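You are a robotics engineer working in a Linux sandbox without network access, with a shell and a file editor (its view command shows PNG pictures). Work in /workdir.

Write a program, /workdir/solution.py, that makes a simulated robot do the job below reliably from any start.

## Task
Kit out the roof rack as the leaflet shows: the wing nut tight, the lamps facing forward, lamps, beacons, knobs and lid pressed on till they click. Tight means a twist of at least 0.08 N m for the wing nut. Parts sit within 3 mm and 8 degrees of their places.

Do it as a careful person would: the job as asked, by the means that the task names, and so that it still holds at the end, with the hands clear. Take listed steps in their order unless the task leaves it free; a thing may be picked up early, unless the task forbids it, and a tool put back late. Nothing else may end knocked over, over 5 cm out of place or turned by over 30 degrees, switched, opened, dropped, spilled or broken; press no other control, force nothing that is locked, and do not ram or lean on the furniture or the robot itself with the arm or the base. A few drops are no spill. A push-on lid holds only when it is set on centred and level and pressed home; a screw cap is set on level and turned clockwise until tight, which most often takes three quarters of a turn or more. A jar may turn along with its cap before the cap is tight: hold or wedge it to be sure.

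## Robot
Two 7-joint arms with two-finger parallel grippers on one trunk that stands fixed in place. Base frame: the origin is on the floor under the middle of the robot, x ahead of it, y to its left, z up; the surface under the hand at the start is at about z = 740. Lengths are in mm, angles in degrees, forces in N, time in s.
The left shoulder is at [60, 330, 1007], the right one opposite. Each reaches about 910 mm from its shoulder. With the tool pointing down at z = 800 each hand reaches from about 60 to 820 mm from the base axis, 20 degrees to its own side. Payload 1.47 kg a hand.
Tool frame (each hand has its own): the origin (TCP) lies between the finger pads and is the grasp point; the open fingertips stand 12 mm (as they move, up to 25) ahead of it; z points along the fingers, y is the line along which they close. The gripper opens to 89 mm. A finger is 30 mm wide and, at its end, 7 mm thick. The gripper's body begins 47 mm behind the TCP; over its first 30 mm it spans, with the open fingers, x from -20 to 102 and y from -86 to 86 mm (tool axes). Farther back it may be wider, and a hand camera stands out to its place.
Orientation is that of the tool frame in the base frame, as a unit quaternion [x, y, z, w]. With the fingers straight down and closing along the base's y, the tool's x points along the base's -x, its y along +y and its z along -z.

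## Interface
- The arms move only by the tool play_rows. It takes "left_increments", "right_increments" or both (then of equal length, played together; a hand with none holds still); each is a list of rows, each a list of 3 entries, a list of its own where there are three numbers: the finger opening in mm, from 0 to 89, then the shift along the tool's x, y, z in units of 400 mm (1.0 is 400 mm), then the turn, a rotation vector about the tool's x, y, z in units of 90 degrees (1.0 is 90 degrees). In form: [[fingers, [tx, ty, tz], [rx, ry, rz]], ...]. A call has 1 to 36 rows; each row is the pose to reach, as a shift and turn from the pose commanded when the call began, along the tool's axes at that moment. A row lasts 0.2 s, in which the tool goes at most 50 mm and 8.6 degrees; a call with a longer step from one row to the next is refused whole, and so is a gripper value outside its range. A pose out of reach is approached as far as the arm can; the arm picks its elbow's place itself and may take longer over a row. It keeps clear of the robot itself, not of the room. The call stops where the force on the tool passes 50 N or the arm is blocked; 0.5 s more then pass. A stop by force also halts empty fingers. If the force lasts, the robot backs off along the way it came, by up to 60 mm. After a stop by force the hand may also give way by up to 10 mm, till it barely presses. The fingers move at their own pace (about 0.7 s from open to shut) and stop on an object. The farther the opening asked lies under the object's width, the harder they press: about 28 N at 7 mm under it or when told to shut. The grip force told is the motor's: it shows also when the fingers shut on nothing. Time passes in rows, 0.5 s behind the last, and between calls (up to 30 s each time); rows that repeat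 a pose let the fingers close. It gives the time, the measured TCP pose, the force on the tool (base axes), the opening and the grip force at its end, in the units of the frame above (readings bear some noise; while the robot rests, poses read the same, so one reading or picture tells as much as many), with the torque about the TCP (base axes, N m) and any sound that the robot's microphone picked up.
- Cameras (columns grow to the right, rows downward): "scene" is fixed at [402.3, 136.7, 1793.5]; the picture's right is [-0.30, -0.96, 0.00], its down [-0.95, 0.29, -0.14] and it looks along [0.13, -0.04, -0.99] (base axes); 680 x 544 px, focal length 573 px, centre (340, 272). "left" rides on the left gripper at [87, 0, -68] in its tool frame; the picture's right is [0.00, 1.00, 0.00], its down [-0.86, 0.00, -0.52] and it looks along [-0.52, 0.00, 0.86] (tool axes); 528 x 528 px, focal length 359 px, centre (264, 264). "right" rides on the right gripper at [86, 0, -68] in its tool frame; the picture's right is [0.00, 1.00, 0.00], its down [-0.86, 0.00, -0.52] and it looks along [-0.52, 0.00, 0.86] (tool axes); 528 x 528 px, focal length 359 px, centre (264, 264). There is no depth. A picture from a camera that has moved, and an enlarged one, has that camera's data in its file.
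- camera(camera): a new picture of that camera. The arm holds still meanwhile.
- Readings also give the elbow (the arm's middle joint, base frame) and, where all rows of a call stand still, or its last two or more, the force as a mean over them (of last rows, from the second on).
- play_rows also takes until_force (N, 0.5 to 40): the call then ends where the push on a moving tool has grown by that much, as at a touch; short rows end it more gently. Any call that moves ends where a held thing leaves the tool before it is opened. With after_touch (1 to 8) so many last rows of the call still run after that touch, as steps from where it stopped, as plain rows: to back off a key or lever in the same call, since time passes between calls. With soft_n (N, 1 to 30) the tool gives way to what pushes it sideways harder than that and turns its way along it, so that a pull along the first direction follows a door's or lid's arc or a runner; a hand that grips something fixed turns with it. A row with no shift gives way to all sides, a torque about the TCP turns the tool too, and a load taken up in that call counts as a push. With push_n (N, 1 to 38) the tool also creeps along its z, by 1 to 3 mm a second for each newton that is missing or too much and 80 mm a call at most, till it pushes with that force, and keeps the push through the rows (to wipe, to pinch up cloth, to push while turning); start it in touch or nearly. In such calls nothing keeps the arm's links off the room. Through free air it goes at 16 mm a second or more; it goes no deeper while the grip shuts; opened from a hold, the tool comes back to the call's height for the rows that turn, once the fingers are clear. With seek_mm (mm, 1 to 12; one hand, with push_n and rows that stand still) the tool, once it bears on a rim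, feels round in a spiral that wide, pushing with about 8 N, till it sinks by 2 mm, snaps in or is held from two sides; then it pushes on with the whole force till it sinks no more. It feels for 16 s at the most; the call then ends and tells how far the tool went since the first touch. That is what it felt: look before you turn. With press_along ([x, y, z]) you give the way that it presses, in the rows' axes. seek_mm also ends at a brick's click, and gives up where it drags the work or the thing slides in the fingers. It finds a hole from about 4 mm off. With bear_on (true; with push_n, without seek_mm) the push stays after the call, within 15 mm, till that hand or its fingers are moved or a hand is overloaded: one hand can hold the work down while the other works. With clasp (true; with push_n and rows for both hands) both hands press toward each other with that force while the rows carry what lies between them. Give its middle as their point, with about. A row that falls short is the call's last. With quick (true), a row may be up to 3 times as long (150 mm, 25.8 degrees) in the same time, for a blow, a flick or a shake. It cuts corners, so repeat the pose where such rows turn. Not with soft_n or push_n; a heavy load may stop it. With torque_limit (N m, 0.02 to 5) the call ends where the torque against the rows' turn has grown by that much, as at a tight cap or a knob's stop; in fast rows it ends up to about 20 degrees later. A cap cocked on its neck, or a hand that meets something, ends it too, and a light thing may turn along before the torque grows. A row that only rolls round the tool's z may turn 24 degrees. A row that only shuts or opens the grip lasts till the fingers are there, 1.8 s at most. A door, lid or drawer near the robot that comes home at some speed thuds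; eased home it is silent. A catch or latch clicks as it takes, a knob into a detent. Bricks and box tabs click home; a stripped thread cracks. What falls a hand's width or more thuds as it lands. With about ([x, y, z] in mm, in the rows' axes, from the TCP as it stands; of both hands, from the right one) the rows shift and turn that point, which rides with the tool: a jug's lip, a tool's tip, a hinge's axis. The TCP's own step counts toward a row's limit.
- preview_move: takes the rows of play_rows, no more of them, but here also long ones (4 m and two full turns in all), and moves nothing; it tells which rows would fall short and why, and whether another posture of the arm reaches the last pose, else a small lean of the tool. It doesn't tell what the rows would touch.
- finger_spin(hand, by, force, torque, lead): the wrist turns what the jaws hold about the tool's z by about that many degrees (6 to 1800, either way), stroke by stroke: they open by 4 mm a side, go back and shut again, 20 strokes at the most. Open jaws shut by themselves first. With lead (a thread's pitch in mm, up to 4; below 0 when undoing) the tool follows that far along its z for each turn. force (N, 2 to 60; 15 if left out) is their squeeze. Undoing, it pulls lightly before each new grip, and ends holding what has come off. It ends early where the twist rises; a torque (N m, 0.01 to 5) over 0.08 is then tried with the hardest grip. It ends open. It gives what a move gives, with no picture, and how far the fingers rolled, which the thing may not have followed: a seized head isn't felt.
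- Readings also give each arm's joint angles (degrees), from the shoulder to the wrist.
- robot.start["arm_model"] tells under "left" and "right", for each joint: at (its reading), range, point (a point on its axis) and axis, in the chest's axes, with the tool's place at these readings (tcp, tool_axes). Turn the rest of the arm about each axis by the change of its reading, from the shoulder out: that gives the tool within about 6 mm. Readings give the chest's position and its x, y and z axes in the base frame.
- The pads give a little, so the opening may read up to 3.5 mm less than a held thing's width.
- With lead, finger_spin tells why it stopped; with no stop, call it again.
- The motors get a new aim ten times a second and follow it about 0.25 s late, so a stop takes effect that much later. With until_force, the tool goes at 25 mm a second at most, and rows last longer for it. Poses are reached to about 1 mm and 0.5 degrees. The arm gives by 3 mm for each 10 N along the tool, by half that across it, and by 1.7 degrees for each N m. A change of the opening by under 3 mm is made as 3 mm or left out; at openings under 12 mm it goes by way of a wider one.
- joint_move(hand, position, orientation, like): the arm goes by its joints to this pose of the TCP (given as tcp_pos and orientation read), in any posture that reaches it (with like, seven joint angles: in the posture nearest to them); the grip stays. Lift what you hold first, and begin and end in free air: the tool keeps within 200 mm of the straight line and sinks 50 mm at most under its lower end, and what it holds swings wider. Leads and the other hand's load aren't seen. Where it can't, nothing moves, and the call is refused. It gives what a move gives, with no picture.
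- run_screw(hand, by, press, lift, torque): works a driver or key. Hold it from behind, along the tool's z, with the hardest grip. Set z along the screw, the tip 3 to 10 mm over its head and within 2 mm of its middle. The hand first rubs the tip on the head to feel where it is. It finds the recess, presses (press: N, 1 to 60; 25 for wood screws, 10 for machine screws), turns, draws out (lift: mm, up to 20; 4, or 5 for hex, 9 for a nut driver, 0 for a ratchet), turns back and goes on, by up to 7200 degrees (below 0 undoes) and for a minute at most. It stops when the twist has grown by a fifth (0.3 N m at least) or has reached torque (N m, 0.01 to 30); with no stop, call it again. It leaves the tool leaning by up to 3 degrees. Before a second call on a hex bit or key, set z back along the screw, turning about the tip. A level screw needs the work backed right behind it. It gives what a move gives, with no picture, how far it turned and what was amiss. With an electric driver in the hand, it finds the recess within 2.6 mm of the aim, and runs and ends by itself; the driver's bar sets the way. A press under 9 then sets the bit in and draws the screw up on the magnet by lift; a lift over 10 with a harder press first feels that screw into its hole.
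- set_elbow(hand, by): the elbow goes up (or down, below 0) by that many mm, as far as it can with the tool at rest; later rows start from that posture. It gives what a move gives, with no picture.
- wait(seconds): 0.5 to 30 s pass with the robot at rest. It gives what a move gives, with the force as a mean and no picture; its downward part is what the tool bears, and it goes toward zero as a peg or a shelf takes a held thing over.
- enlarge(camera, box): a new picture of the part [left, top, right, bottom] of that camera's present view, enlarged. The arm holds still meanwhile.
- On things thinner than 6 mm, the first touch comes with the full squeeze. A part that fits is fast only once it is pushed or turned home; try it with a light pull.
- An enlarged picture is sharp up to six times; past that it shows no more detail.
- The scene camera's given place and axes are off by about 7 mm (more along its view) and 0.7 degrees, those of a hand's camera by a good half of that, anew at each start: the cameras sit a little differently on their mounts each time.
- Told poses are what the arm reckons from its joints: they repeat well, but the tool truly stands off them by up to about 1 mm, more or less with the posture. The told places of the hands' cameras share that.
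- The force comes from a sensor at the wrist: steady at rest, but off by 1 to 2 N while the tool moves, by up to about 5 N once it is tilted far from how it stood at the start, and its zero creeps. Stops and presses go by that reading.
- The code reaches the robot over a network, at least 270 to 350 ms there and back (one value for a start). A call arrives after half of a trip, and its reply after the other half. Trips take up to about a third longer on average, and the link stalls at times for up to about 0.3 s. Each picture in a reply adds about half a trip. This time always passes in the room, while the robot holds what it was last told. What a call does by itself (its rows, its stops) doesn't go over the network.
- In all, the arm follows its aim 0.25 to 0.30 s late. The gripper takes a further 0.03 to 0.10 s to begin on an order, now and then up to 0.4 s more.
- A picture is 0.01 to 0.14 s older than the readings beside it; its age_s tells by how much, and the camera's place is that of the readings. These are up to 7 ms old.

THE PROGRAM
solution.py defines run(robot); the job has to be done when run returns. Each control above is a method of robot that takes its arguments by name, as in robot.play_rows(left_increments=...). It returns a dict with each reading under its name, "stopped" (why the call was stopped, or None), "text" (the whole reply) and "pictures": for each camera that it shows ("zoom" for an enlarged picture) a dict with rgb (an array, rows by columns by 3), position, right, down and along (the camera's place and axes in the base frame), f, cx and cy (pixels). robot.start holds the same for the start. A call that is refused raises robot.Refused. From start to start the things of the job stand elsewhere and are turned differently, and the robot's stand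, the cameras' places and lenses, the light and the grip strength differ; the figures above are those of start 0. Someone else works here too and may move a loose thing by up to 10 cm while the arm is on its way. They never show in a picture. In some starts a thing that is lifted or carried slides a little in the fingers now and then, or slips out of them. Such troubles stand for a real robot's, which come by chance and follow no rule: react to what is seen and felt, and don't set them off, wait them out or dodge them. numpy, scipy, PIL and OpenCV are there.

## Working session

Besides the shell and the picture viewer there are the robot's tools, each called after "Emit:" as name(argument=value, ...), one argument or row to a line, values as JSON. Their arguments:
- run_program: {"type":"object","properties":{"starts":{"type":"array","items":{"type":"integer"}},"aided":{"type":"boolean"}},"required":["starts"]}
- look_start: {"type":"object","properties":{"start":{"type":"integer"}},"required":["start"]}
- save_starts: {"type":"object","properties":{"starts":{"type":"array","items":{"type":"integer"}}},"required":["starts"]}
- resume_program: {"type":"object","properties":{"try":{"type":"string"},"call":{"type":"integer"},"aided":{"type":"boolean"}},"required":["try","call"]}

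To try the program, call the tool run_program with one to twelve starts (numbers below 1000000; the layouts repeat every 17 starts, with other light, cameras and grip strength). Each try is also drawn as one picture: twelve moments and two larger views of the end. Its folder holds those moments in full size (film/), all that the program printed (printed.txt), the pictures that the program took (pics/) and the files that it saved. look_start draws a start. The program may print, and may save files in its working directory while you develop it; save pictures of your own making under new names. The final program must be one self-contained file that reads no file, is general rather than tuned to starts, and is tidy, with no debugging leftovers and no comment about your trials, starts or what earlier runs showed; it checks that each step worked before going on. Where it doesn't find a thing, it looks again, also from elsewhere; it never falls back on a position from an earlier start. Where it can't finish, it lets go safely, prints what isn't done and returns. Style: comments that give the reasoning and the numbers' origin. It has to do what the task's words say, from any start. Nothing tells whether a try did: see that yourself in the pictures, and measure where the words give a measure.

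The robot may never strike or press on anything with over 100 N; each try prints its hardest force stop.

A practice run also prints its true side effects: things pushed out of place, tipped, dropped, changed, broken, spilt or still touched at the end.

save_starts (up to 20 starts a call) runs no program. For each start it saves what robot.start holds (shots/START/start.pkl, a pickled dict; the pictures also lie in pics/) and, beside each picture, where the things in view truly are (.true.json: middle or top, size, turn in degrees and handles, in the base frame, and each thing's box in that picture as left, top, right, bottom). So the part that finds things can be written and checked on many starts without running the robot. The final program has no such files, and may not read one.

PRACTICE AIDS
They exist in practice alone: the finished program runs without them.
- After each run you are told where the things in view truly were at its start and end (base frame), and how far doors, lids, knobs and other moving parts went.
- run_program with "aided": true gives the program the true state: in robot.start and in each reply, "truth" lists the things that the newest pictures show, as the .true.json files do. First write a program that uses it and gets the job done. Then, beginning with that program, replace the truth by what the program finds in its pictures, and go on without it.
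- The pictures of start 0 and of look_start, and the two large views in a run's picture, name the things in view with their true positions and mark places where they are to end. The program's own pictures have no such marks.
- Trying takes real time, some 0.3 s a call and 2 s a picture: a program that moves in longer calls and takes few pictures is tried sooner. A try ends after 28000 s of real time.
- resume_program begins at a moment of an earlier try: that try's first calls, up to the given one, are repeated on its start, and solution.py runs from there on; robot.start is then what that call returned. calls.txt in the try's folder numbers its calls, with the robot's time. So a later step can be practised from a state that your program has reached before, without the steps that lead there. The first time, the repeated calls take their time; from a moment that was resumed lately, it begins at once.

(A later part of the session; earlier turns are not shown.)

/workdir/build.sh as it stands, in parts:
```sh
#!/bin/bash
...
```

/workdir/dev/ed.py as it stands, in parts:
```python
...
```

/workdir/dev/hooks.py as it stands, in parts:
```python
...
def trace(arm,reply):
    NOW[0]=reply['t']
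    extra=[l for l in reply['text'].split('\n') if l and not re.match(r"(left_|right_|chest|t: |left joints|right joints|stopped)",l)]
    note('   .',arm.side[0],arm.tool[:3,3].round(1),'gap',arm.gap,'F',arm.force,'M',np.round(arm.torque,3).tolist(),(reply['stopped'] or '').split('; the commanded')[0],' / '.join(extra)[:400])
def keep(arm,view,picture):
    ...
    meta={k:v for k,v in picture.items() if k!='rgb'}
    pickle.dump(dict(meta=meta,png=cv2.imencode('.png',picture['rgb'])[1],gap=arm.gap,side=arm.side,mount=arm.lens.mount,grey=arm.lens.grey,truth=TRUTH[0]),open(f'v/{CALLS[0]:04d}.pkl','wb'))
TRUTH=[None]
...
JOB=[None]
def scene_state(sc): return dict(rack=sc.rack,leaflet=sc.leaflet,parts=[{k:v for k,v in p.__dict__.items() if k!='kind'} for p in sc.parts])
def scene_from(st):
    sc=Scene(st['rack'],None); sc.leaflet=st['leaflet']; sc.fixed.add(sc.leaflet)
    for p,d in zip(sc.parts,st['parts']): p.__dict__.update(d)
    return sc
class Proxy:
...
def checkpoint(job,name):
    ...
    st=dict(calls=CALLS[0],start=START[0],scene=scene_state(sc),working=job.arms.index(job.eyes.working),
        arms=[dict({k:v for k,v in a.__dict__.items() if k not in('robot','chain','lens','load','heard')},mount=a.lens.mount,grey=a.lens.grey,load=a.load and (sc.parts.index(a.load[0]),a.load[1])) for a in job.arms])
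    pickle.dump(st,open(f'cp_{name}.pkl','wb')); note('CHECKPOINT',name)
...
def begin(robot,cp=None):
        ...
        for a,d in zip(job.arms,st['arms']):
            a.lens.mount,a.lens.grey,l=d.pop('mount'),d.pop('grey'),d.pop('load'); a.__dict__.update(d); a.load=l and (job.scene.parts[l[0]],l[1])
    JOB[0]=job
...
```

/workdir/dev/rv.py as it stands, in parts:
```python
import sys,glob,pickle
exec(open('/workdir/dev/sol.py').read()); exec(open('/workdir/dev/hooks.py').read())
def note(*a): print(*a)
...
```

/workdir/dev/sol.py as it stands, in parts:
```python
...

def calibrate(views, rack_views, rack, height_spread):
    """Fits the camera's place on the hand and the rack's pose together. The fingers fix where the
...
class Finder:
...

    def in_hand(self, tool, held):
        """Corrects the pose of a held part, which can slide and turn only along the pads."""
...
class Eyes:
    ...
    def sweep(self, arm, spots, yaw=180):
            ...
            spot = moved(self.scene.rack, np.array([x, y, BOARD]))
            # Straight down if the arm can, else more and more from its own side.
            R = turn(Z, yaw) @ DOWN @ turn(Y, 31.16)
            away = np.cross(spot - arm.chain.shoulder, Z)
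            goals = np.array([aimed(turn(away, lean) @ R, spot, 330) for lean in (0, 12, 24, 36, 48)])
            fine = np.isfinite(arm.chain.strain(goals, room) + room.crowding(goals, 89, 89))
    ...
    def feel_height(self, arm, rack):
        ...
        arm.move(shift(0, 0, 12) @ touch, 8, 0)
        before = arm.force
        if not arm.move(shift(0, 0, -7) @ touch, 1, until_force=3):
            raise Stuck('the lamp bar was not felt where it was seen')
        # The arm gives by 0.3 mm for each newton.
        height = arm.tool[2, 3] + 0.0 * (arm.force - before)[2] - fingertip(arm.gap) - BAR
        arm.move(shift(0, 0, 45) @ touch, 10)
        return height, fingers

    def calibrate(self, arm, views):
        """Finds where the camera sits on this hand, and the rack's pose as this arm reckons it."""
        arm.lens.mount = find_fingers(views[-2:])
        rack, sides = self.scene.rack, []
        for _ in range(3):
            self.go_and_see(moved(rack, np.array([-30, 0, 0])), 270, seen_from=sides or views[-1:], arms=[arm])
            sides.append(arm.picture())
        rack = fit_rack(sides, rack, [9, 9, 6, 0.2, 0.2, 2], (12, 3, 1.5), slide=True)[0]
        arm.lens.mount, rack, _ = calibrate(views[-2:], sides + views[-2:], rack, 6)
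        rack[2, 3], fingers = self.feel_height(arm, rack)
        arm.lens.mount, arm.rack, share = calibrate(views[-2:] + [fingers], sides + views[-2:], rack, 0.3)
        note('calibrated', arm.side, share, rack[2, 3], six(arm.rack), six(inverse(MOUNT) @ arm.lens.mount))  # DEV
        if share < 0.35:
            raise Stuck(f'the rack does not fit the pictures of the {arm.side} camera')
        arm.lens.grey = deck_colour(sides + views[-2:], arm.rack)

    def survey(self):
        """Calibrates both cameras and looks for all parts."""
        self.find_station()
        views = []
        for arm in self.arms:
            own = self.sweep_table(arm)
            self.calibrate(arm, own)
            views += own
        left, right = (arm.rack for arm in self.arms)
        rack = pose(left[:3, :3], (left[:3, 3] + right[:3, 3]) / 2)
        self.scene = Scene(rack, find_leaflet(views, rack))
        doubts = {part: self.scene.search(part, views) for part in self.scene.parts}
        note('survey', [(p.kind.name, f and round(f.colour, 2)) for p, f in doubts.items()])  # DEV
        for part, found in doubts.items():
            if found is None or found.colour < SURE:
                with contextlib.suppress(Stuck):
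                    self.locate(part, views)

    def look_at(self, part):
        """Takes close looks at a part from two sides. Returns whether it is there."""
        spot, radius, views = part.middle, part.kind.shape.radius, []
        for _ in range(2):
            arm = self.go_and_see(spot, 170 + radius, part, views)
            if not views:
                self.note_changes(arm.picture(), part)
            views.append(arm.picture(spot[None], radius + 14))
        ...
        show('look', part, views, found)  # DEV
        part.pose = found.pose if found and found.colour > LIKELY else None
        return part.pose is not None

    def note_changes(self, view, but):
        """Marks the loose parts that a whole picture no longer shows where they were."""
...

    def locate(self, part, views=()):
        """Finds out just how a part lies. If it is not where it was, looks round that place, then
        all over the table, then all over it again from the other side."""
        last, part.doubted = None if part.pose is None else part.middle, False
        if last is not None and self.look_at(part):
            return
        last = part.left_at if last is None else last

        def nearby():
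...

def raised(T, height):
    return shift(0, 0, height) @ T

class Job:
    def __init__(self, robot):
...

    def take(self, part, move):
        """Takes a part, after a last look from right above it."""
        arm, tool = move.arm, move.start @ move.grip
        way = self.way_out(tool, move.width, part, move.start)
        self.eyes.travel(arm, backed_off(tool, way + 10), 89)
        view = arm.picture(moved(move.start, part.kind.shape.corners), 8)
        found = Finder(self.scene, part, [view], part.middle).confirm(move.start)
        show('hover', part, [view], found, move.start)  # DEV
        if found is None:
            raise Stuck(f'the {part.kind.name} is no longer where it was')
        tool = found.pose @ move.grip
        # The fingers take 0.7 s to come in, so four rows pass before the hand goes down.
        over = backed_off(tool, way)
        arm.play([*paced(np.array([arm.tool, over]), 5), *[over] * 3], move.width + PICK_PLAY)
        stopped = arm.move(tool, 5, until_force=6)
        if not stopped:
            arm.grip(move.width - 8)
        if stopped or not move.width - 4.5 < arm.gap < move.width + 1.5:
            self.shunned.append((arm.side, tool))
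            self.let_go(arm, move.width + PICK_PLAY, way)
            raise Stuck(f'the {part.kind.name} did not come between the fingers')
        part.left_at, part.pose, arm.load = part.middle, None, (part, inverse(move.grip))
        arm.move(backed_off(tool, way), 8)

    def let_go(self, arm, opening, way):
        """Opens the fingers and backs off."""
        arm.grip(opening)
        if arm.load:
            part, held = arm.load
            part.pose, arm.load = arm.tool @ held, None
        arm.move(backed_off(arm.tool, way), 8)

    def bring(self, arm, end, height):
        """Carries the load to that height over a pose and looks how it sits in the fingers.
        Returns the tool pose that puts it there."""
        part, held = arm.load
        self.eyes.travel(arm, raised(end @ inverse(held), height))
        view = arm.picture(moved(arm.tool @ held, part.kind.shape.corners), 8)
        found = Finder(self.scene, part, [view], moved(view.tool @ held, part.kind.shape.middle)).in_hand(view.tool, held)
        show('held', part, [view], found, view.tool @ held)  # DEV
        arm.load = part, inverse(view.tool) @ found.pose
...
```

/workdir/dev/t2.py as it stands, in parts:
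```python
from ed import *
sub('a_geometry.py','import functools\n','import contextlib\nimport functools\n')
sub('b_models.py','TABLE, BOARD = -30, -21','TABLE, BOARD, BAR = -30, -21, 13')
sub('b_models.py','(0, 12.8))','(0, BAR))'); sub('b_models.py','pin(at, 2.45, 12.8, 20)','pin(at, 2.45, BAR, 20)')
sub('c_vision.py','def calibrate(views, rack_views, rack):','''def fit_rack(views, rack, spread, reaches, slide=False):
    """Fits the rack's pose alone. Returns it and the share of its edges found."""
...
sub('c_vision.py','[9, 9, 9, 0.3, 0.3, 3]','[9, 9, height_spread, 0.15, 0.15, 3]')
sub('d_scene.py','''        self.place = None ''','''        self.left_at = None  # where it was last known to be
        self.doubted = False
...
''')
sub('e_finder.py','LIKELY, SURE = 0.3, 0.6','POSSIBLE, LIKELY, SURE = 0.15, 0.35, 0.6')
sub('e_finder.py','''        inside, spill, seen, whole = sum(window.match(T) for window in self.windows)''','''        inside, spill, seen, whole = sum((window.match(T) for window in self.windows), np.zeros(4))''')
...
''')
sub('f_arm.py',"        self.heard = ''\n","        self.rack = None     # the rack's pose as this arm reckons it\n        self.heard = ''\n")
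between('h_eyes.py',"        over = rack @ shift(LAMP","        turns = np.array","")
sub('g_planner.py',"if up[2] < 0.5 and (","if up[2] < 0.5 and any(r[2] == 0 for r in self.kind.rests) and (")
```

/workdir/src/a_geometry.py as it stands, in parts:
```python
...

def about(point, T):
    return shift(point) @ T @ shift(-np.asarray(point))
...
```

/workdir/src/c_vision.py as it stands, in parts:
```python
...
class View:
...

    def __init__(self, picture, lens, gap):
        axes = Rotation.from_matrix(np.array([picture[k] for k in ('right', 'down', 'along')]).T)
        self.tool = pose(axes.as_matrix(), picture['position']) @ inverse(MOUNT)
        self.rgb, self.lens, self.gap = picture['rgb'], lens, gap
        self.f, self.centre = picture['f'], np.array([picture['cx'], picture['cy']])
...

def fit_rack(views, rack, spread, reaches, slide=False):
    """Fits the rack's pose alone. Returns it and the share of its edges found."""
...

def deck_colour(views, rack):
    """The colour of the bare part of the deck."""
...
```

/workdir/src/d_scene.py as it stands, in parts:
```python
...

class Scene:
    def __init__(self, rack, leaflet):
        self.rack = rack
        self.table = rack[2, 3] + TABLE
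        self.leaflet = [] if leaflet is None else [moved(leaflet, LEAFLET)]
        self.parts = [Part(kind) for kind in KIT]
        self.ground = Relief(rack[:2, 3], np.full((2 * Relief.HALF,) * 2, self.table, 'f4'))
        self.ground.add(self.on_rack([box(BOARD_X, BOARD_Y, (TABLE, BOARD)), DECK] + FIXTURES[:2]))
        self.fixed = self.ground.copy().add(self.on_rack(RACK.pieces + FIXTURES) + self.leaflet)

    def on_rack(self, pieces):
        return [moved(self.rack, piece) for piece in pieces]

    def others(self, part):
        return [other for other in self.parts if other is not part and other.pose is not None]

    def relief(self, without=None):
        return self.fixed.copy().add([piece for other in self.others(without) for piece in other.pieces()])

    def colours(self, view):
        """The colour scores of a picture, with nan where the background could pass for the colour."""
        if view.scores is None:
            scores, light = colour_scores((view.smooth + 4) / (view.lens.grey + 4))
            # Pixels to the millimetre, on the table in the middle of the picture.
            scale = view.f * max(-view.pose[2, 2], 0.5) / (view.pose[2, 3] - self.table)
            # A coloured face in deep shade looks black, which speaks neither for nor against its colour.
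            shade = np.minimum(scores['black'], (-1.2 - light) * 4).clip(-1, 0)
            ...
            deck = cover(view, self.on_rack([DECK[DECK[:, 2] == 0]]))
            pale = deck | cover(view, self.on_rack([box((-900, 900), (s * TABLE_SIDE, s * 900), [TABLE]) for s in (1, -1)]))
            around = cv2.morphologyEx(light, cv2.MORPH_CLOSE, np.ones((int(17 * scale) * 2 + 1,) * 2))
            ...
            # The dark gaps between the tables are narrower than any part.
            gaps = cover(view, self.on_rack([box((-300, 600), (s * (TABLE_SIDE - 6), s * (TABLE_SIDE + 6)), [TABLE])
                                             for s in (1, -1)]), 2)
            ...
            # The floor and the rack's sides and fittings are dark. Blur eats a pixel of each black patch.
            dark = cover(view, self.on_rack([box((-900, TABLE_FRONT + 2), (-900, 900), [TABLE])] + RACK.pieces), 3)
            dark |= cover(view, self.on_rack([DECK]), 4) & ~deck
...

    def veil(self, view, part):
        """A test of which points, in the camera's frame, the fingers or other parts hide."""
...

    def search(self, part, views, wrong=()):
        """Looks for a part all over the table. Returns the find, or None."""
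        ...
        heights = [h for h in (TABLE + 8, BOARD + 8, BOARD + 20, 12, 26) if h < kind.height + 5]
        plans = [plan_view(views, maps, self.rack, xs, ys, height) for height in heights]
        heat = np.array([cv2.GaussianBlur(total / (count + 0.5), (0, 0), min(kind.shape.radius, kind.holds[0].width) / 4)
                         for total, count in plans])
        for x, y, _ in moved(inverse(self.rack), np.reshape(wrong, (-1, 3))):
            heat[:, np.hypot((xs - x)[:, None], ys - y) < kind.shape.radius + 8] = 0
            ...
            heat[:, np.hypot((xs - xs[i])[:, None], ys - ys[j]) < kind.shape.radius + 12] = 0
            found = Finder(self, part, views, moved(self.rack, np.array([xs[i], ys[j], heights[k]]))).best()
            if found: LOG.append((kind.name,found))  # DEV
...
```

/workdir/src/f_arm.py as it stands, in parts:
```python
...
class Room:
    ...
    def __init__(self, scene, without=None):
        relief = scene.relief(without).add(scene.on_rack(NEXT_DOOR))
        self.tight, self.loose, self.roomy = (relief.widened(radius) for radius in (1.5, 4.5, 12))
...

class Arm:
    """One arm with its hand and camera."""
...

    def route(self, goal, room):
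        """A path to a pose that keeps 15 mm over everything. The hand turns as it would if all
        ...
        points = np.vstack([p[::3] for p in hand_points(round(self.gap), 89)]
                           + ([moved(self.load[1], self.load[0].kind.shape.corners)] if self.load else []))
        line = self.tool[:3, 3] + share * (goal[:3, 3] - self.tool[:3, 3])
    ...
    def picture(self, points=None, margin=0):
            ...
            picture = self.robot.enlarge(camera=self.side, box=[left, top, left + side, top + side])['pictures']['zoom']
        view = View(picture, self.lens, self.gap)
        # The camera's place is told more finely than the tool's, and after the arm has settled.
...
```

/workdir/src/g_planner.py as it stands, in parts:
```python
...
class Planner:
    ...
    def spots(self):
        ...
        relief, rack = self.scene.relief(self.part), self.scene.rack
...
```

```bash
cd /workdir; cat > /tmp/e1.py <<'EOF'
import sys; sys.path.insert(0,'/workdir/dev')
from ed import *
# ---- arm
between('f_arm.py','class Arm:','    def route(','''# What a hand holds: the part, its pose in the tool's frame, its width between the pads, and
# the tool pose at which it was taken.
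Load = collections.namedtuple('Load', 'part held width taken')


class Arm:
    """One arm with its hand and camera."""

    def __init__(self, robot, side):
        self.robot, self.side, self.lens = robot, side, Lens()
        start = robot.start
        chest = pose(Rotation.from_matrix(np.array(start['chest axes']).T).as_matrix(), start['chest position'])
        self.chain = Chain(start['arm_model'][side], chest)
        self.whole = start['pictures'][side]
        self.opening = 89    # as last asked for
        self.load = None
        self.heard = ''
        self.read(start)

    def read(self, reply):
        """Takes in the readings of a reply. Returns why the call was stopped, or None."""
        def reading(name):
            return np.array(reply[f'{self.side}_{name}'])

        self.tool = pose(Rotation.from_quat(reading('orientation')).as_matrix(), reading('tcp_pos'))
        self.joints, self.gap = np.radians(reading('joint angles')), float(reading('finger_gap'))
        self.force, self.torque = reading('contact_force'), reading('wrist_torque')
        self.heard += reply['text']
        trace(self, reply)  # DEV
        # The opening may read 3.5 mm less than the width of what is held.
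        if self.load and ('left the tool' in (reply['stopped'] or '') or self.gap < self.load.width - 5):
            part, held, self.load = self.load.part, self.load.held, None
            part.left_at = moved(self.tool @ held, part.kind.shape.middle)
            raise Stuck(f'the {part.kind.name} slipped out of the fingers')
        return reply['stopped']

    def play(self, path, opening=None, **options):
        """Plays a row for each tool pose of the path. Returns why it ended early, or None."""
        self.opening = self.opening if opening is None else float(np.clip(opening, 0, 89))
        path = np.array(path)
        while len(path):
            steps = inverse(self.tool) @ path[:36]
            turns = rotation_vector(steps)
            # A rotation vector cannot say more than half a turn.
            count = len(list(itertools.takewhile(lambda v: np.linalg.norm(v) < 179, turns)))
            rows = [[self.opening, list(T[:3, 3] / 400), list(v / 90)] for T, v in zip(steps[:count], turns)]
            try:
                stopped = self.read(self.robot.play_rows(**{self.side + '_increments': rows}, **options))
            except self.robot.Refused as refusal:
                raise Stuck(f'a move was refused: {refusal}')
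            off = inverse(path[count - 1]) @ self.tool
            miss = max(np.linalg.norm(off[:3, 3]) / 3, np.linalg.norm(rotation_vector(off)))
            if stopped or not options and miss > 4:
                return stopped or 'out of reach'
            # Rows count from the pose last commanded, which the readings lag and scatter round.
            if miss < 1 and 'push_n' not in options:
                self.tool = path[count - 1]
            path = path[count:]
        return None

    def move(self, goal, mm=25, opening=None, **options):
        """Goes straight to a pose, by so many mm a row."""
        return self.play(paced(np.array([self.tool, goal]), mm), opening, **options)

    def grip(self, opening):
        self.play([self.tool], opening)

    def push(self, newtons, rows=6, **options):
        """Presses straight down."""
        return self.play([self.tool] * rows, push_n=newtons, press_along=list(-self.tool[2, :3]), **options)

''')
sub('f_arm.py',"[moved(self.load[1], self.load[0].kind.shape.corners)]","[moved(self.load.held, self.load.part.kind.shape.corners)]")
sub('f_arm.py',"scene.on_rack(NEXT_DOOR)","scene.on_table(NEXT_DOOR)")
# ---- scene
between('d_scene.py','class Scene:','    def others(','''class Scene:
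    """The station's frame is that of the rack as it stood at first. The rack itself is loose."""

    def __init__(self, rack, leaflet):
        self.station = rack
        self.table = rack[2, 3] + TABLE
        self.leaflet = [] if leaflet is None else [moved(leaflet, LEAFLET)]
        self.parts = [Part(kind) for kind in KIT]
        self.move_rack(rack)

    def move_rack(self, rack):
        self.rack = rack
        self.ground = Relief(self.station[:2, 3], np.full((2 * Relief.HALF,) * 2, self.table, 'f4'))
        self.ground.add(self.on_table([box(BOARD_X, BOARD_Y, (TABLE, BOARD))] + FIXTURES[:2]) + self.on_rack([DECK]))
        self.fixed = self.ground.copy().add(self.on_rack(RACK.pieces) + self.on_table(FIXTURES) + self.leaflet)
        for part in self.parts:
            if part.place is not None:
                part.pose = rack @ part.place

    def on_table(self, pieces):
        return [moved(self.station, piece) for piece in pieces]

    def on_rack(self, pieces):
        return [moved(self.rack, piece) for piece in pieces]

''')
sub('d_scene.py',"self.on_rack([box((-900, 900), (s * TABLE_SIDE","self.on_table([box((-900, 900), (s * TABLE_SIDE")
sub('d_scene.py',"self.on_rack([box((-300, 600)","self.on_table([box((-300, 600)")
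sub('d_scene.py',"self.on_rack([box((-900, TABLE_FRONT + 2), (-900, 900), [TABLE])] + RACK.pieces), 3)","self.on_table([box((-900, TABLE_FRONT + 2), (-900, 900), [TABLE])]) + self.on_rack(RACK.pieces), 3)")
sub('d_scene.py',"plan_view(views, maps, self.rack, xs","plan_view(views, maps, self.station, xs")
sub('d_scene.py',"moved(inverse(self.rack), np.reshape(wrong","moved(inverse(self.station), np.reshape(wrong")
sub('d_scene.py',"moved(self.rack, np.array([xs[i]","moved(self.station, np.array([xs[i]")
between('d_scene.py','    def veil(','    def search(','''    def veil(self, view, part=None):
        """A test of which points, in the camera's frame, the fingers or other parts hide."""
        pieces = [piece for other in self.others(part) for piece in other.pieces()]
        if view.load and view.load.part is not part:
            pieces += [moved(view.tool @ view.load.held, piece) for piece in view.load.part.kind.shape.pieces]
        planes = hull_planes(pieces)
        return lambda points: view.behind_jaws(points) | hidden(planes, moved(view.pose, points), view.pose[:3, 3], -0.3)

''')
sub('c_vision.py',"def __init__(self, picture, lens, gap):","def __init__(self, picture, lens, gap, load=None):")
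sub('c_vision.py',"self.rgb, self.lens, self.gap = picture['rgb'], lens, gap","self.rgb, self.lens, self.gap, self.load = picture['rgb'], lens, gap, load")
sub('f_arm.py',"View(picture, self.lens, self.gap)","View(picture, self.lens, self.gap, self.load)")
between('c_vision.py','def fit_rack(','def deck_colour','''def fit_rack(views, veils, rack, spread, reaches, slide=False):
    """Fits the rack's pose alone. Returns it, the edge samples found and those sought."""
    x, found, sought = fit_edges([(view, RACK, veil) for view, veil in zip(views, veils)],
                                 lambda x: [inverse(view.pose) @ rack @ nudge(x) for view in views], spread, reaches, slide)
    return rack @ nudge(x), found.sum(), sought.sum()


''')
sub('g_planner.py',"self.scene.relief(self.part), self.scene.rack","self.scene.relief(self.part), self.scene.station")
sub('g_planner.py',"relief, rack = ","relief, station = ")
sub('g_planner.py',"relief.heights > rack[2, 3]","relief.heights > station[2, 3]")
sub('g_planner.py',"grid = moved(rack, box","grid = moved(station, box")
EOF
python3 /tmp/e1.py; grep -n "rack" src/h_eyes.py | head -40; grep -n "\.   \|    \. " runs/012_start0/log.txt | tail -22 | cut -c1-330
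```

```text
35:        """Finds the rack roughly, from where the hands are or else from higher up and farther out."""
43:            rack = find_rack(views, 740)
44:            if rack is not None:
45:                self.scene = Scene(rack, find_leaflet(views, rack))
47:        raise Stuck('the rack is nowhere to be seen')
50:        """Whole pictures from 330 mm over these spots of the board, given in the rack's frame."""
53:            spot = moved(self.scene.rack, np.array([x, y, BOARD]))
90:    def feel_height(self, arm, rack):
93:        turns = np.array([rack @ shift(LAMP_PINS[0][0], 0, BAR + fingertip(0)) @ turn(Z, yaw) @ DOWN for yaw in (0, 180)])
107:        """Finds where the camera sits on this hand, and the rack's pose as this arm reckons it."""
109:        rack, sides = self.scene.rack, []
111:            self.go_and_see(moved(rack, np.array([-30, 0, 0])), 270, seen_from=sides or views[-1:], arms=[arm])
113:        rack = fit_rack(sides, rack, [9, 9, 6, 0.2, 0.2, 2], (12, 3, 1.5), slide=True)[0]
114:        arm.lens.mount, rack, _ = calibrate(views[-2:], sides + views[-2:], rack, 6)
115:        rack[2, 3], fingers = self.feel_height(arm, rack)
116:        arm.lens.mount, arm.rack, share = calibrate(views[-2:] + [fingers], sides + views[-2:], rack, 0.3)
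117:        note('calibrated', arm.side, share, rack[2, 3], six(arm.rack), six(inverse(MOUNT) @ arm.lens.mount))  # DEV
119:            raise Stuck(f'the rack does not fit the pictures of the {arm.side} camera')
120:        arm.lens.grey = deck_colour(sides + views[-2:], arm.rack)
130:        left, right = (arm.rack for arm in self.arms)
131:        rack = pose(left[:3, :3], (left[:3, 3] + right[:3, 3]) / 2)
132:        self.scene = Scene(rack, find_leaflet(views, rack))
32:#46 t108 r146 calibrated right 0.78 769.94 [613.86  71.04 769.39  -0.02   0.09   0.08] [-2.97  4.14 -1.    0.73 -0.17 -0.22]
35:#47 t131 r182    . r [ 303.3 -432.  1019.3] gap 0.0 F [-0.1 -0.1  0. ] M [0.01, -0.03, 0.01]  right joints allow a turn about the tool's z of: [290.0, -220.0]
36:#48 t133 r185    . r [ 269.7 -511.9 1048.1] gap 0.0 F [ 0.5  0.1 -0.3] M [-0.01, 0.08, 0.0]  right joints allow a turn about the tool's z of: [300.0, -230.0]
37:#49 t137 r190    . l [747.9 326.5 872.3] gap 88.8 F [0.  0.  1.1] M [-0.01, 0.01, 0.0]  left joints allow a turn about the tool's z of: [100.0, -300.0]
38:#52 t143 r200    . l [747.6 366.4 874.1] gap 88.8 F [ 0.2 -0.5  0.5] M [0.06, 0.06, 0.01]  left joints allow a turn about the tool's z of: [260.0, -140.0]
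39:#53 t145 r203    . l [747.9 376.2 874.3] gap 88.8 F [-0.2  0.6  0.8] M [-0.07, -0.01, -0.02]  left joints allow a turn about the tool's z of: [290.0, -110.0]
43:#55 t154 r216    . l [778.1 351.3 823.5] gap 88.8 F [-0.1 -0.3  0. ] M [0.04, -0.01, 0.0]  left joints allow a turn about the tool's z of: [190.0, -200.0]
44:#56 t154 r218 hover wheel [56] [781.34 351.77 762.53] tilt 12.9 yaw 180 c0.91 e0.67 [ 0.29 -0.06 -0.4  -0.   -0.19  0.06] ('spare wheel', [1.3, 0.8, 0.5], 13, -158.0)
45:#57 t156 r220    . l [778.7 351.5 814.4] gap 88.8 F [ 0.2 -0.2  0.4] M [0.02, 0.04, 0.01]  left joints allow a turn about the tool's z of: [190.0, -200.0]
46:#58 t159 r224    . l [779.2 351.8 771.7] gap 88.8 F [-0.3 -0.3  0.3] M [0.04, -0.02, 0.01]  left joints allow a turn about the tool's z of: [190.0, -200.0]
47:#59 t160 r226    . l [779.1 351.8 771.8] gap 84.4 F [-0.5 -0.4  0.6] M [0.04, -0.06, 0.01]  left joints allow a turn about the tool's z of: [190.0, -200.0]
48:#60 t163 r229    . l [779.5 351.7 813.9] gap 84.4 F [-0.3 -0.7 -0.5] M [0.1, -0.03, 0.02]  left joints allow a turn about the tool's z of: [190.0, -200.0]
49:#61 t166 r235    . l [672.8  94.  849. ] gap 84.4 F [-0.7 -0.6 -0.4] M [0.06, -0.08, -0.02]  left joints allow a turn about the tool's z of: [280.0, -110.0]
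52:#63 t168 r240    . l [671.9  93.5 836.8] gap 84.4 F [-0.2 -0.7 -0.2] M [0.07, -0.01, 0.02]  left joints allow a turn about the tool's z of: [280.0, -110.0]
53:#64 t170 r244    . l [671.8  93.6 832.6] gap 84.4 F [-0.9 -0.5  0.2] M [0.07, -0.04, 0.0] stopped in row 5 (left hand): the force on the tool changed by as much as was asked; the commanded pose now lies on the row's line, as far along as the tool got left joints allow a turn about the tool's z of: [280.0, -110.0] / stopped in
54:#64 t170 r244 left [ 0.   -0.34 38.72]
55:#65 t175 r257    . l [671.   94.4 792.5] gap 84.4 F [-0.1 -0.4  0.6] M [0.05, 0.02, 0.01] stopped in row 2 (left hand): it sank and bears again, or is held from two sides; the commanded pose is now the measured one left joints allow a turn about the tool's z of: [280.0, -110.0] / the left tool went since the first touch: [-0.
57:#66 t176 r260    . l [671.   94.4 792.4] gap 88.8 F [-0.1 -0.2  0.2] M [0.03, -0.01, 0.01]  left joints allow a turn about the tool's z of: [280.0, -110.0]
58:#67 t178 r262    . l [670.9  93.9 829.5] gap 88.8 F [-0.1  0.1 -0.1] M [0.01, -0.01, 0.0]  left joints allow a turn about the tool's z of: [280.0, -110.0]
59:#68 t181 r265    . l [648.7 132.2 894.8] gap 88.8 F [ 0.  -0.5 -0.1] M [0.06, 0.01, 0.02]  left joints allow a turn about the tool's z of: [270.0, -110.0]
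60:#71 t186 r275    . l [696.1  89.8 900.7] gap 88.8 F [-0.2 -0.2  0. ] M [0.03, -0.02, 0.01]  left joints allow a turn about the tool's z of: [180.0, -190.0]
62:#72 t186 r277 home? wheel [ 1.02  0.67 -0.83  0.04  0.    0.48]
```

```bash
cd /workdir; export OMP_NUM_THREADS=1 OPENBLAS_NUM_THREADS=1; ./build.sh; cat > /tmp/t1.py <<'EOF'
import sys; sys.path.insert(0,'/workdir/dev')
from rv import *
def trace(*a): pass
import rv; rv.trace=trace
class R: pass
for run in '012_start2','012_start0','012_start4':
    cp=load_cp(run,'survey'); r=R(); r.start=cp['start']; sc=scene_from(cp['scene']); room=Room(sc); print(run,sc.rack[:3,3])
    for side in 'left','right':
        arm=Arm(r,side); s=np.sign(arm.chain.shoulder[1])
        for x,y in (-130,260),(-130,70):
            spot=moved(sc.rack,np.array([x,s*y,BOARD])); away=np.cross(spot-arm.chain.shoulder,Z)
            for yaw in 180,90,270,0:
                R_=turn(Z,yaw)@DOWN@turn(Y,31.16)
                goals=np.array([aimed(turn(away,l)@R_,spot,330) for l in (-24,-12,0,12,24,36)])
                print(side,x,y,yaw,arm.chain.strain(goals,room).round(1),np.degrees(arm.chain.solve(goals)[0][2]).round())
EOF
python3 /tmp/t1.py | head -34
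```

```text
012_start2 [563.94 -30.55 769.61]
left -130 260 180 [ 0.  0. inf inf inf inf] [  6. -48.  16. 165.   3.  32.  18.]
left -130 260 90 [0.  0.  0.  0.8 inf inf] [  -1.  -16.   -6.  136.   32.   68. -111.]
left -130 260 270 [0.  0.  0.  0.  2.6 inf] [ 37.  -1.  -2. 118. -25.  83. 133.]
left -130 260 0 [inf inf inf inf inf inf] [  13.   17.   -3.   93.    6.  101. -171.]
left -130 70 180 [0.  0.  0.  3.6 inf inf] [ 20. -20.  27. 143. -23.  36.  64.]
left -130 70 90 [0.  0.  0.  0.6 inf inf] [ 25. -12.  -2. 134.  37.  51. -90.]
left -130 70 270 [inf inf 0.  0.2 3.4 inf] [ 51.  25.  -0.  83. -19.  97. 143.]
left -130 70 0 [inf inf 0.4 2.3 inf inf] [  29.   31.   -2.   73.   15.  104. -153.]
right -130 260 180 [0.  0.4 inf inf inf inf] [ 64. -74. -45. 162. -68.  69.  57.]
right -130 260 90 [0.  0.  0.  0.  4.8 inf] [ 41.  -7. -12. 125. -29.  80. 129.]
right -130 260 270 [0.  0.  0.  0.4 inf inf] [   3.  -14.  -19.  133.   27.   72. -116.]
right -130 260 0 [inf inf inf inf inf 5.5] [  13.   16.  -10.   95.    4.  100. -178.]
right -130 70 180 [0.  0.  0.3 inf inf inf] [ 65. -29. -21. 149. -47.  45.  75.]
right -130 70 90 [inf 0.  0.  0.1 inf inf] [ 53.  16.  -8.  97. -19.  91. 139.]
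right -130 70 270 [0.  0.  0.  1.5 inf inf] [ 26. -16. -12. 137.  34.  55. -94.]
right -130 70 0 [inf inf 2.5 inf inf inf] [  29.   25.   -8.   82.   14.  102. -160.]
012_start0 [614.75  70.6  770.03]
left -130 260 180 [ 0.  0. inf inf inf inf] [ -6. -37.   7. 161.   9.  26.  -6.]
left -130 260 90 [0.  0.  0.  0.  1.5 inf] [ -14.   -1.   -6.  120.   30.   76. -121.]
left -130 260 270 [0.  0.  0.  0.  1.3 inf] [ 24.  -1.  -3. 120. -30.  76. 121.]
left -130 260 0 [inf inf inf inf inf inf] [  3.  26.  -4.  80.   1. 105. 179.]
left -130 70 180 [0.  0.  0.8 inf inf inf] [ 11. -26.  20. 150. -15.  28.  42.]
left -130 70 90 [ 0.  0.  0.  0. inf inf] [  10.   -7.   -4.  127.   36.   61. -102.]
left -130 70 270 [inf 0.3 0.  0.  1.6 inf] [ 41.  17.  -1.  95. -23.  89. 134.]
left -130 70 0 [inf inf  4. inf inf inf] [  19.   33.   -2.   70.   10.  107. -163.]
right -130 260 180 [0.  0.  0.9 inf inf inf] [ 45. -31. -21. 152. -42.  35.  55.]
right -130 260 90 [inf 0.  0.  0.  1.6 inf] [ 40.  11.  -5. 103. -24.  85. 131.]
right -130 260 270 [ 0.  0.  0.  0. inf inf] [   7.   -7.   -8.  127.   34.   65. -107.]
right -130 260 0 [inf inf inf inf inf inf] [  17.   30.   -6.   75.    9.  106. -168.]
right -130 70 180 [0.  0.  0.  0.2 3.6 inf] [ 53.  -5.  -6. 130. -37.  40.  73.]
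right -130 70 90 [inf inf 1.2 0.  2.3 inf] [ 52.  42.  -3.  57. -19. 105. 138.]
right -130 70 270 [0.  0.  0.  0.  1.5 inf] [ 29.  -0.  -4. 122.  37.  51. -88.]
right -130 70 0 [inf inf inf 1.7 inf inf] [  29.   55.   -3.   34.   19.  119. -148.]
```

```bash
cd /workdir; cat > /tmp/e2.py <<'EOF'
import sys; sys.path.insert(0,'/workdir/dev')
from ed import *
f='h_eyes.py'
sub(f,"given in the rack's frame.\"\"\"\n        views, room","given in the station's frame.\"\"\"\n        views, room")
sub(f,"spot = moved(self.scene.rack, np.array([x, y, BOARD]))","spot = moved(self.scene.station, np.array([x, y, BOARD]))")
sub(f,"# Straight down if the arm can, else more and more from its own side.","# Straight down if the arm can, else more and more on a slant.")
sub(f,"for lean in (0, 12, 24, 36, 48)]","for lean in (0, -12, 12, -24, 24, 36, 48)]")
sub(f,"""        before = arm.force
""","")
sub(f,"""        # The arm gives by 0.3 mm for each newton.
        height = arm.tool[2, 3] + 0.0 * (arm.force - before)[2] - fingertip(arm.gap) - BAR
""","""        height = arm.tool[2, 3] - fingertip(arm.gap) - BAR
""")
between(f,'    def calibrate(','    def look_at(','''    def calibrate(self, arm, views):
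        """Finds where the camera sits on this hand. Returns the rack's pose as this arm reckons
        it, and three more pictures of the rack from the sides."""
        arm.lens.mount = find_fingers(views[-2:])
        rack, sides = self.scene.rack, []
        for _ in range(3):
            self.go_and_see(moved(rack, np.array([-30, 0, 0])), 270, seen_from=sides or views[-1:], arms=[arm])
            sides.append(arm.picture())
        rack = fit_rack(sides, [view.behind_jaws for view in sides], rack, [9, 9, 6, 0.2, 0.2, 2], (12, 3, 1.5), True)[0]
        arm.lens.mount, rack, _ = calibrate(views[-2:], sides + views[-2:], rack, 6)
        rack[2, 3], fingers = self.feel_height(arm, rack)
        arm.lens.mount, rack, share = calibrate(views[-2:] + [fingers], sides + views[-2:], rack, 0.3)
        note('calibrated', arm.side, share, six(rack), six(inverse(MOUNT) @ arm.lens.mount))  # DEV
        if share < 0.35:
            raise Stuck(f'the rack does not fit the pictures of the {arm.side} camera')
        arm.lens.grey = deck_colour(sides + views[-2:], rack)
        return rack, sides

    def survey(self):
        """Calibrates both cameras and looks for all parts."""
        self.find_station()
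        views, racks = [], []
        for arm in self.arms:
            own = self.sweep_table(arm)
            rack, sides = self.calibrate(arm, own)
            views, racks = views + own + sides, racks + [rack]
        rack = level_pose(np.mean(racks, 0))
        self.scene = Scene(rack, find_leaflet(views, rack))
        doubts = {part: self.scene.search(part, views) for part in self.scene.parts}
        note('survey', [(p.kind.name, f and round(float(f.colour), 2)) for p, f in doubts.items()])  # DEV
        for part, found in doubts.items():
            if found is None or found.colour < SURE:
                with contextlib.suppress(Stuck):
                    self.locate(part, views)

    def glance(self, arm):
        """Takes a whole picture, follows the rack in it, and marks the loose parts that it no longer
        shows where they were. Returns the rack's pose as the arm reckons it in this posture."""
        scene, view = self.scene, arm.picture()
        veils, spread = [scene.veil(view)], np.array([1.5, 1.5, 0.6, 0.1, 0.1, 0.5])
        rack, found, sought = fit_rack([view], veils, scene.rack, spread, (2.5, 1.2, 0.7))
        note('glance', view.call, six(inverse(scene.rack) @ rack), found / max(sought, 1), sought)  # DEV
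        # A rack that has kept its place shows over half of its edges.
        if sought > 100 and found < 0.5 * sought:
            wide = fit_rack([view], veils, scene.rack, spread * [4, 4, 1, 1, 1, 4], (10, 3, 1.2, 0.7), True)
            note('  wide', six(inverse(scene.rack) @ wide[0]), wide[1] / max(wide[2], 1), wide[2])  # DEV
            if wide[1] > 1.2 * found:
                rack, found, sought = wide
        if found > max(0.35 * sought, 100):
            scene.move_rack(level_pose(rack, scene.station[2, 3]))
        for part in scene.others(None):
            if part.place is None:
                colour, seen = Finder(scene, part, [view], part.middle).agreement(part.pose)
                if seen > 0.7 and colour < -0.2:
                    note('gone', part.kind.name, part.middle, colour)  # DEV
                    part.doubted = True
        return rack if found > 0.3 * sought else scene.rack

''')
sub(f,"self.note_changes(arm.picture(), part)","self.glance(arm)")
between(f,'    def note_changes(','    def locate(','')
sub(f,"""        last, part.doubted = None if part.pose is None else part.middle, False
        if last is not None and self.look_at(part):
            return
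        last = part.left_at if last is None else last
""","""        if part.pose is not None:
            part.left_at = part.middle
            if self.look_at(part):
                return
        last = part.left_at
""")
sub(f,"""        part.pose = found.pose if found and found.colour > LIKELY else None
""","""        part.pose, part.doubted = found.pose if found and found.colour > LIKELY else None, False
""")
sub('a_geometry.py','''def about(point''','''def yaw_of(T):
    return np.degrees(np.arctan2(T[1, 0] - T[0, 1], T[0, 0] + T[1, 1]))


def level_pose(T, height=None):
    """The pose without its tilt, at its own height or at that one."""
    return shift(*T[:2, 3], T[2, 3] if height is None else height) @ turn(Z, yaw_of(T))


def raised(T, height):
    return shift(0, 0, height) @ T


def about(point''')
between('e_finder.py','    def in_hand(',None,'''    def in_hand(self, tool, held, was_down):
        """Corrects the pose of a held part, which can slide and turn only along the pads. One picture
        shows a slide only across its line of sight, so a part is taken to slide downward: as the
        hand stands now, or as it stood when it took the part (was_down, in the tool's frame)."""
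        def tried(way, slide, twist, spread):
            way = unit(way * [1, 0, 1])
            T = tool @ shift(slide * way) @ about(moved(held, self.kind.shape.middle), turn(Y, twist)) @ held
            axes = tool[:3, :3] @ np.array([np.cross(Y, way), Y, way]).T
            return self.refine(T, [0.7, 0.3, spread, 0.5, 2 * spread, 0.5], (2.2, 1, 0.6), axes, loose=0.01)

        down = -tool[2, :3]
        found = tried(down, 0, 0, 1.2)
        if found.colour < SURE or found.edges < 0.6:
            ways = [down] + [was_down] * int(angle_between(down, was_down) > 20)
            slid = max((tried(way, slide, 0, 2.5) for way in ways for slide in (-6, -3, 3, 6, 9, 12, 15, 19)),
                       key=lambda find: find.evidence)
            note('  slid?', found[1:], slid[1:])  # DEV
            if slid.evidence > found.evidence + 3:
                found = slid
        return found
''')
between('i_job.py','def raised(','class Job:','')
between('i_job.py','    def take(',None,'''    def take(self, part, move):
        """Takes a part, after a last look from right above it."""
        arm, tool = move.arm, move.start @ move.grip
        way = self.way_out(tool, move.width, part, move.start)
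        self.eyes.travel(arm, backed_off(tool, way + 10), 89)
        view = arm.picture(moved(move.start, part.kind.shape.corners), 8)
        found = Finder(self.scene, part, [view], part.middle).confirm(move.start)
        show('hover', part, [view], found, move.start)  # DEV
        if found is None:
            raise Stuck(f'the {part.kind.name} is no longer where it was')
        tool = found.pose @ move.grip
        # The fingers take 0.7 s to come in, so four rows pass before the hand goes down.
        over = backed_off(tool, way)
        arm.play([*paced(np.array([arm.tool, over]), 5), *[over] * 3], move.width + PICK_PLAY)
        stopped = arm.move(tool, 5, until_force=6)
        if not stopped:
            arm.grip(move.width - 8)
        if stopped or not move.width - 4 < arm.gap < move.width + 2.5:
            self.shunned.append((arm.side, tool))
            arm.grip(move.width + PICK_PLAY)
            arm.move(backed_off(tool, way), 8)
            raise Stuck(f'the {part.kind.name} did not come between the fingers')
        part.left_at, part.pose, part.place = part.middle, None, None
        arm.load = Load(part, inverse(move.grip), move.width, tool)
        arm.move(backed_off(tool, way), 8)

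    def let_go(self, arm, play):
        """Opens the fingers by that much and backs off."""
        (part, held, width, _), arm.load = arm.load, None
        part.pose = arm.tool @ held
        arm.grip(width + play)
        arm.move(backed_off(arm.tool, self.way_out(arm.tool, width, part, part.pose)), 8)

    def look_in_hand(self, arm):
        """Looks how the load sits in the fingers. Returns its pose."""
        part, held, _, taken = arm.load
        view = arm.picture(moved(arm.tool @ held, part.kind.shape.corners), 12)
        finder = Finder(self.scene, part, [view], moved(view.tool @ held, part.kind.shape.middle))
        found = finder.in_hand(view.tool, held, -taken[2, :3])
        show('held', part, [view], found, view.tool @ held)  # DEV
        arm.load = arm.load._replace(held=inverse(view.tool) @ found.pose)
        return found.pose

    def set_down(self, arm, end):
        """Puts the load down on the board."""
        self.eyes.travel(arm, raised(end @ inverse(arm.load.held), 25))
        self.look_in_hand(arm)
        tool = end @ inverse(arm.load.held)
        if not arm.move(raised(tool, 6), 5, until_force=4):
            arm.move(raised(tool, -3), 1, until_force=2.5)
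        note('set down', (arm.tool - tool)[:3, 3])  # DEV
        self.let_go(arm, PICK_PLAY)

    def mount(self, arm, place, step):
        """Puts the load in its place, given in the rack's frame, and makes it fast."""
        part = arm.load.part
        self.eyes.travel(arm, raised(self.scene.rack @ place @ inverse(arm.load.held), step.lead + 12))
        self.look_in_hand(arm)
        end = level_pose(self.eyes.glance(arm) @ place)
        checkpoint(self, 'held_%d' % [s is step for s in STEPS].index(True))  # DEV

        def still_high():
            note('high', six(inverse(end) @ arm.tool @ arm.load.held))  # DEV
            return (arm.tool @ arm.load.held)[2, 3] - end[2, 3]

        tool, arm.heard = end @ inverse(arm.load.held), ''
        arm.move(raised(tool, step.lead + 6), 5)
        arm.move(raised(tool, -3), 2, until_force=4)
        if step.fixing == 'screw':
            still_high()
            self.screw(arm)
        else:
            if still_high() > step.lead / 2:
                self.look_in_hand(arm)
                if still_high() > step.lead / 2:
                    arm.push(9, 2, seek_mm=3)
                    still_high()
            if step.fixing == 'press':
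                for newtons in 10, 20, 33:
                    if 'click' not in arm.heard:
                        arm.push(newtons)
                        still_high()
        note('mounted', part.kind.name, 'click' in arm.heard)  # DEV
        self.let_go(arm, RELEASE_PLAY)

    def screw(self, arm):
        part, held, width, _ = arm.load
        arm.push(4)
        for stroke in range(26):
            start = arm.tool
            axis = (start @ held)[:3, 3]
            path = [about(axis, turn(Z, -angle)) @ start for angle in np.arange(1, 23) * 178 / 22]
            stopped = arm.play(path, push_n=4, press_along=list(-start[2, :3]), torque_limit=0.13)
            note('stroke', stroke, six(arm.tool @ held), stopped)  # DEV
            if stopped:
                break
            load, arm.load = arm.load, None
            arm.grip(44)
            here = arm.tool
            arm.play([about(axis, turn(Z, angle)) @ here for angle in np.arange(1, 23) * 178 / 22])
            arm.grip(width - 8)
            arm.load = load

    def is_home(self, part, step):
        """Whether the part sits in its place."""
        goal = self.scene.rack @ place_of(step)
        off = min((inverse(goal) @ T for T in alike(part.kind, part.pose)), key=lambda T: np.linalg.norm(rotation_vector(T)))
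        note('home?', part.kind.name, six(off))  # DEV
        turned = angle_between(off[:3, 2], Z) if part.kind.fold == 0 or part.kind is NUT else np.linalg.norm(rotation_vector(off))
        return np.linalg.norm(off[:3, 3]) < 2.5 and turned < 6

    def recover(self):
        """Puts down what a hand still holds, where it was taken, and lifts the hand."""
        arm = self.eyes.working
        if arm.load:
            with contextlib.suppress(Stuck):
                arm.move(raised(arm.tool, 45), 8)
                self.eyes.travel(arm, backed_off(arm.load.taken, 40))
                arm.move(arm.load.taken, 3, until_force=3)
                self.let_go(arm, PICK_PLAY)
        arm.move(raised(arm.tool, 30), 10)

    def do(self, step):
        loose = [part for part in self.scene.parts if part.kind is step.kind and part.place is None]
        part = loose[0]
        for _ in range(5):
            try:
                self.eyes.locate(part)
                if self.is_home(part, step):
                    part.place = inverse(self.scene.rack) @ part.pose if part.kind is NUT else place_of(step)
                    return
                for other in self.scene.others(part):
                    if other.doubted:
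                        self.eyes.locate(other)
                rack = self.scene.rack
                move, last = Planner(self.scene, self.arms, part, self.shunned).plan(rack @ place_of(step))
                note('move', part.kind.name, move.arm.side, move.price, move.width, last, six(move.start @ move.grip), six(move.end @ move.grip))  # DEV
                self.take(part, move)
                if last:
                    self.mount(move.arm, inverse(rack) @ move.end, step)
                else:
                    self.set_down(move.arm, move.end)
            except Stuck as trouble:
                print(trouble)
                note('TROUBLE', trouble)  # DEV
                self.recover()
        raise Stuck(f'the {step.kind.name} would not go in its place')
''')
EOF
python3 /tmp/e2.py; ./build.sh
python3 - <<'EOF'
s=open('/workdir/dev/hooks.py').read()
s=s.replace("def scene_state(sc): return dict(rack=sc.rack,","def scene_state(sc): return dict(rack=sc.rack,station=sc.station,")
s=s.replace("""sc=Scene(st['rack'],None); sc.leaflet=st['leaflet']; sc.fixed.add(sc.leaflet)
    for p,d in zip(sc.parts,st['parts']): p.__dict__.update(d)
""","""sc=Scene(st.get('station',st['rack']),None); sc.leaflet=st['leaflet']
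    for p,d in zip(sc.parts,st['parts']): p.__dict__.update(d)
    sc.move_rack(st['rack'])
""")
s=s.replace("load=a.load and (sc.parts.index(a.load[0]),a.load[1]))","load=a.load and (sc.parts.index(a.load[0]),*a.load[1:]))")
s=s.replace("a.load=l and (job.scene.parts[l[0]],l[1])","a.load=l and Load(job.scene.parts[l[0]],*l[1:])")
s=s.replace("""not re.match(r"(left_|right_|chest|t: |left joints|right joints|stopped)",l)""","""not re.match(r"\\s*(left_|right_|chest|t: |left joints|right joints|stopped)",l)""")
s=s.replace("grey=arm.lens.grey,truth=TRUTH[0])","grey=arm.lens.grey,truth=TRUTH[0],load=arm.load and (JOB[0].scene.parts.index(arm.load[0]),*arm.load[1:]),state=JOB[0].scene and scene_state(JOB[0].scene))")
open('/workdir/dev/hooks.py','w').write(s)
EOF
cat > solution.py <<'EOF'
exec(open('/workdir/dev/sol.py').read()); exec(open('/workdir/dev/hooks.py').read())
def run(robot):
    job=begin(robot,'/workdir/runs/012_start0/cp_wheel.pkl')
    job.do(STEPS[1])
    checkpoint(job,'done_1')
EOF
head -80 runs/012_start0/calls.txt | tail -12; ls runs/012_start0
```

```text
61 165.7 s play_rows
62 166.1 s enlarge
63 168.0 s play_rows
64 169.9 s play_rows
65 174.9 s play_rows
66 176.4 s play_rows
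67 178.4 s play_rows
68 180.9 s play_rows
69 181.2 s camera
70 182.2 s enlarge
71 186.4 s play_rows
72 186.8 s enlarge
calls.txt
cp_held_wheel.pkl
cp_survey.pkl
cp_wheel.pkl
film
film.png
log.txt
o
pics
printed.txt
solution.py
v
```

Emit:
resume_program(
  try="012_start0",
  call=72,
  aided=true,
)

```text
start 0: the program crashed; ended at 304 s after 49 calls; force stops 0; side effects: none; picture: runs/013_start0/film.png
truly, at the start (base frame, mm): model jerry can middle [422.0, -47.0, 763.0], turned 66.0 degrees; model jerry can middle [532.0, -260.0, 763.0], turned -6.0 degrees; model jerry can middle [589.0, -71.0, 772.0], turned 72.0 degrees; model cooler middle [736.0, 189.0, 762.0], turned -156.0 degrees; model gas bottle middle [688.0, -161.0, 772.0], turned 32.0 degrees; model fire extinguisher middle [786.0, 24.0, 763.0], turned -174.0 degrees; spare wheel middle [780.0, 351.0, 762.0], turned -158.0 degrees; sand ladder middle [547.0, 345.0, 762.0], turned -90.0 degrees; sand ladder middle [547.0, 283.0, 762.0], turned -90.0 degrees; cooler lid middle [698.0, -84.0, 755.0], turned -47.0 degrees; wing nut middle [463.0, 354.0, 755.0], turned 106.0 degrees; ladder knob middle [415.0, 66.0, 746.0], turned 115.0 degrees; ladder knob middle [499.0, 231.0, 755.0], turned 27.0 degrees; beacon middle [468.0, -67.0, 757.0], turned -149.0 degrees; beacon middle [453.0, 267.0, 757.0], turned -132.0 degrees; spot lamp middle [432.0, -100.0, 748.0], turned -164.0 degrees
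truly, at the end (base frame, mm): model jerry can middle [422.0, -47.0, 763.0], turned 66.0 degrees; model jerry can middle [532.0, -260.0, 763.0], turned -6.0 degrees; model jerry can middle [589.0, -71.0, 772.0], turned 72.0 degrees; model cooler middle [736.0, 189.0, 762.0], turned -156.0 degrees; model gas bottle middle [688.0, -161.0, 772.0], turned 32.0 degrees; model fire extinguisher middle [786.0, 24.0, 763.0], turned -174.0 degrees; spare wheel middle [672.0, 98.0, 784.0], turned -98.0 degrees; sand ladder middle [547.0, 345.0, 762.0], turned -90.0 degrees; sand ladder middle [547.0, 283.0, 762.0], turned -90.0 degrees; cooler lid middle [698.0, -84.0, 755.0], turned -47.0 degrees; wing nut middle [673.0, 274.0, 757.0], turned 2.0 degrees; ladder knob middle [415.0, 66.0, 746.0], turned 115.0 degrees; ladder knob middle [499.0, 231.0, 755.0], turned 27.0 degrees; beacon middle [468.0, -67.0, 757.0], turned -149.0 degrees; beacon middle [453.0, 267.0, 757.0], turned -132.0 degrees; spot lamp middle [432.0, -100.0, 748.0], turned -164.0 degrees
the wing nut is no longer where it was
the wing nut is no longer where it was
the wing nut is no longer where it was
the wing nut is no longer where it was
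Traceback (most recent call last):
  File "solution.py", line 4, in run
    job.do(STEPS[1])
    ~~~~~~^^^^^^^^^^
  File "<string>", line 1806, in do
<run_path>.Stuck: the wing nut would not go in its place
```

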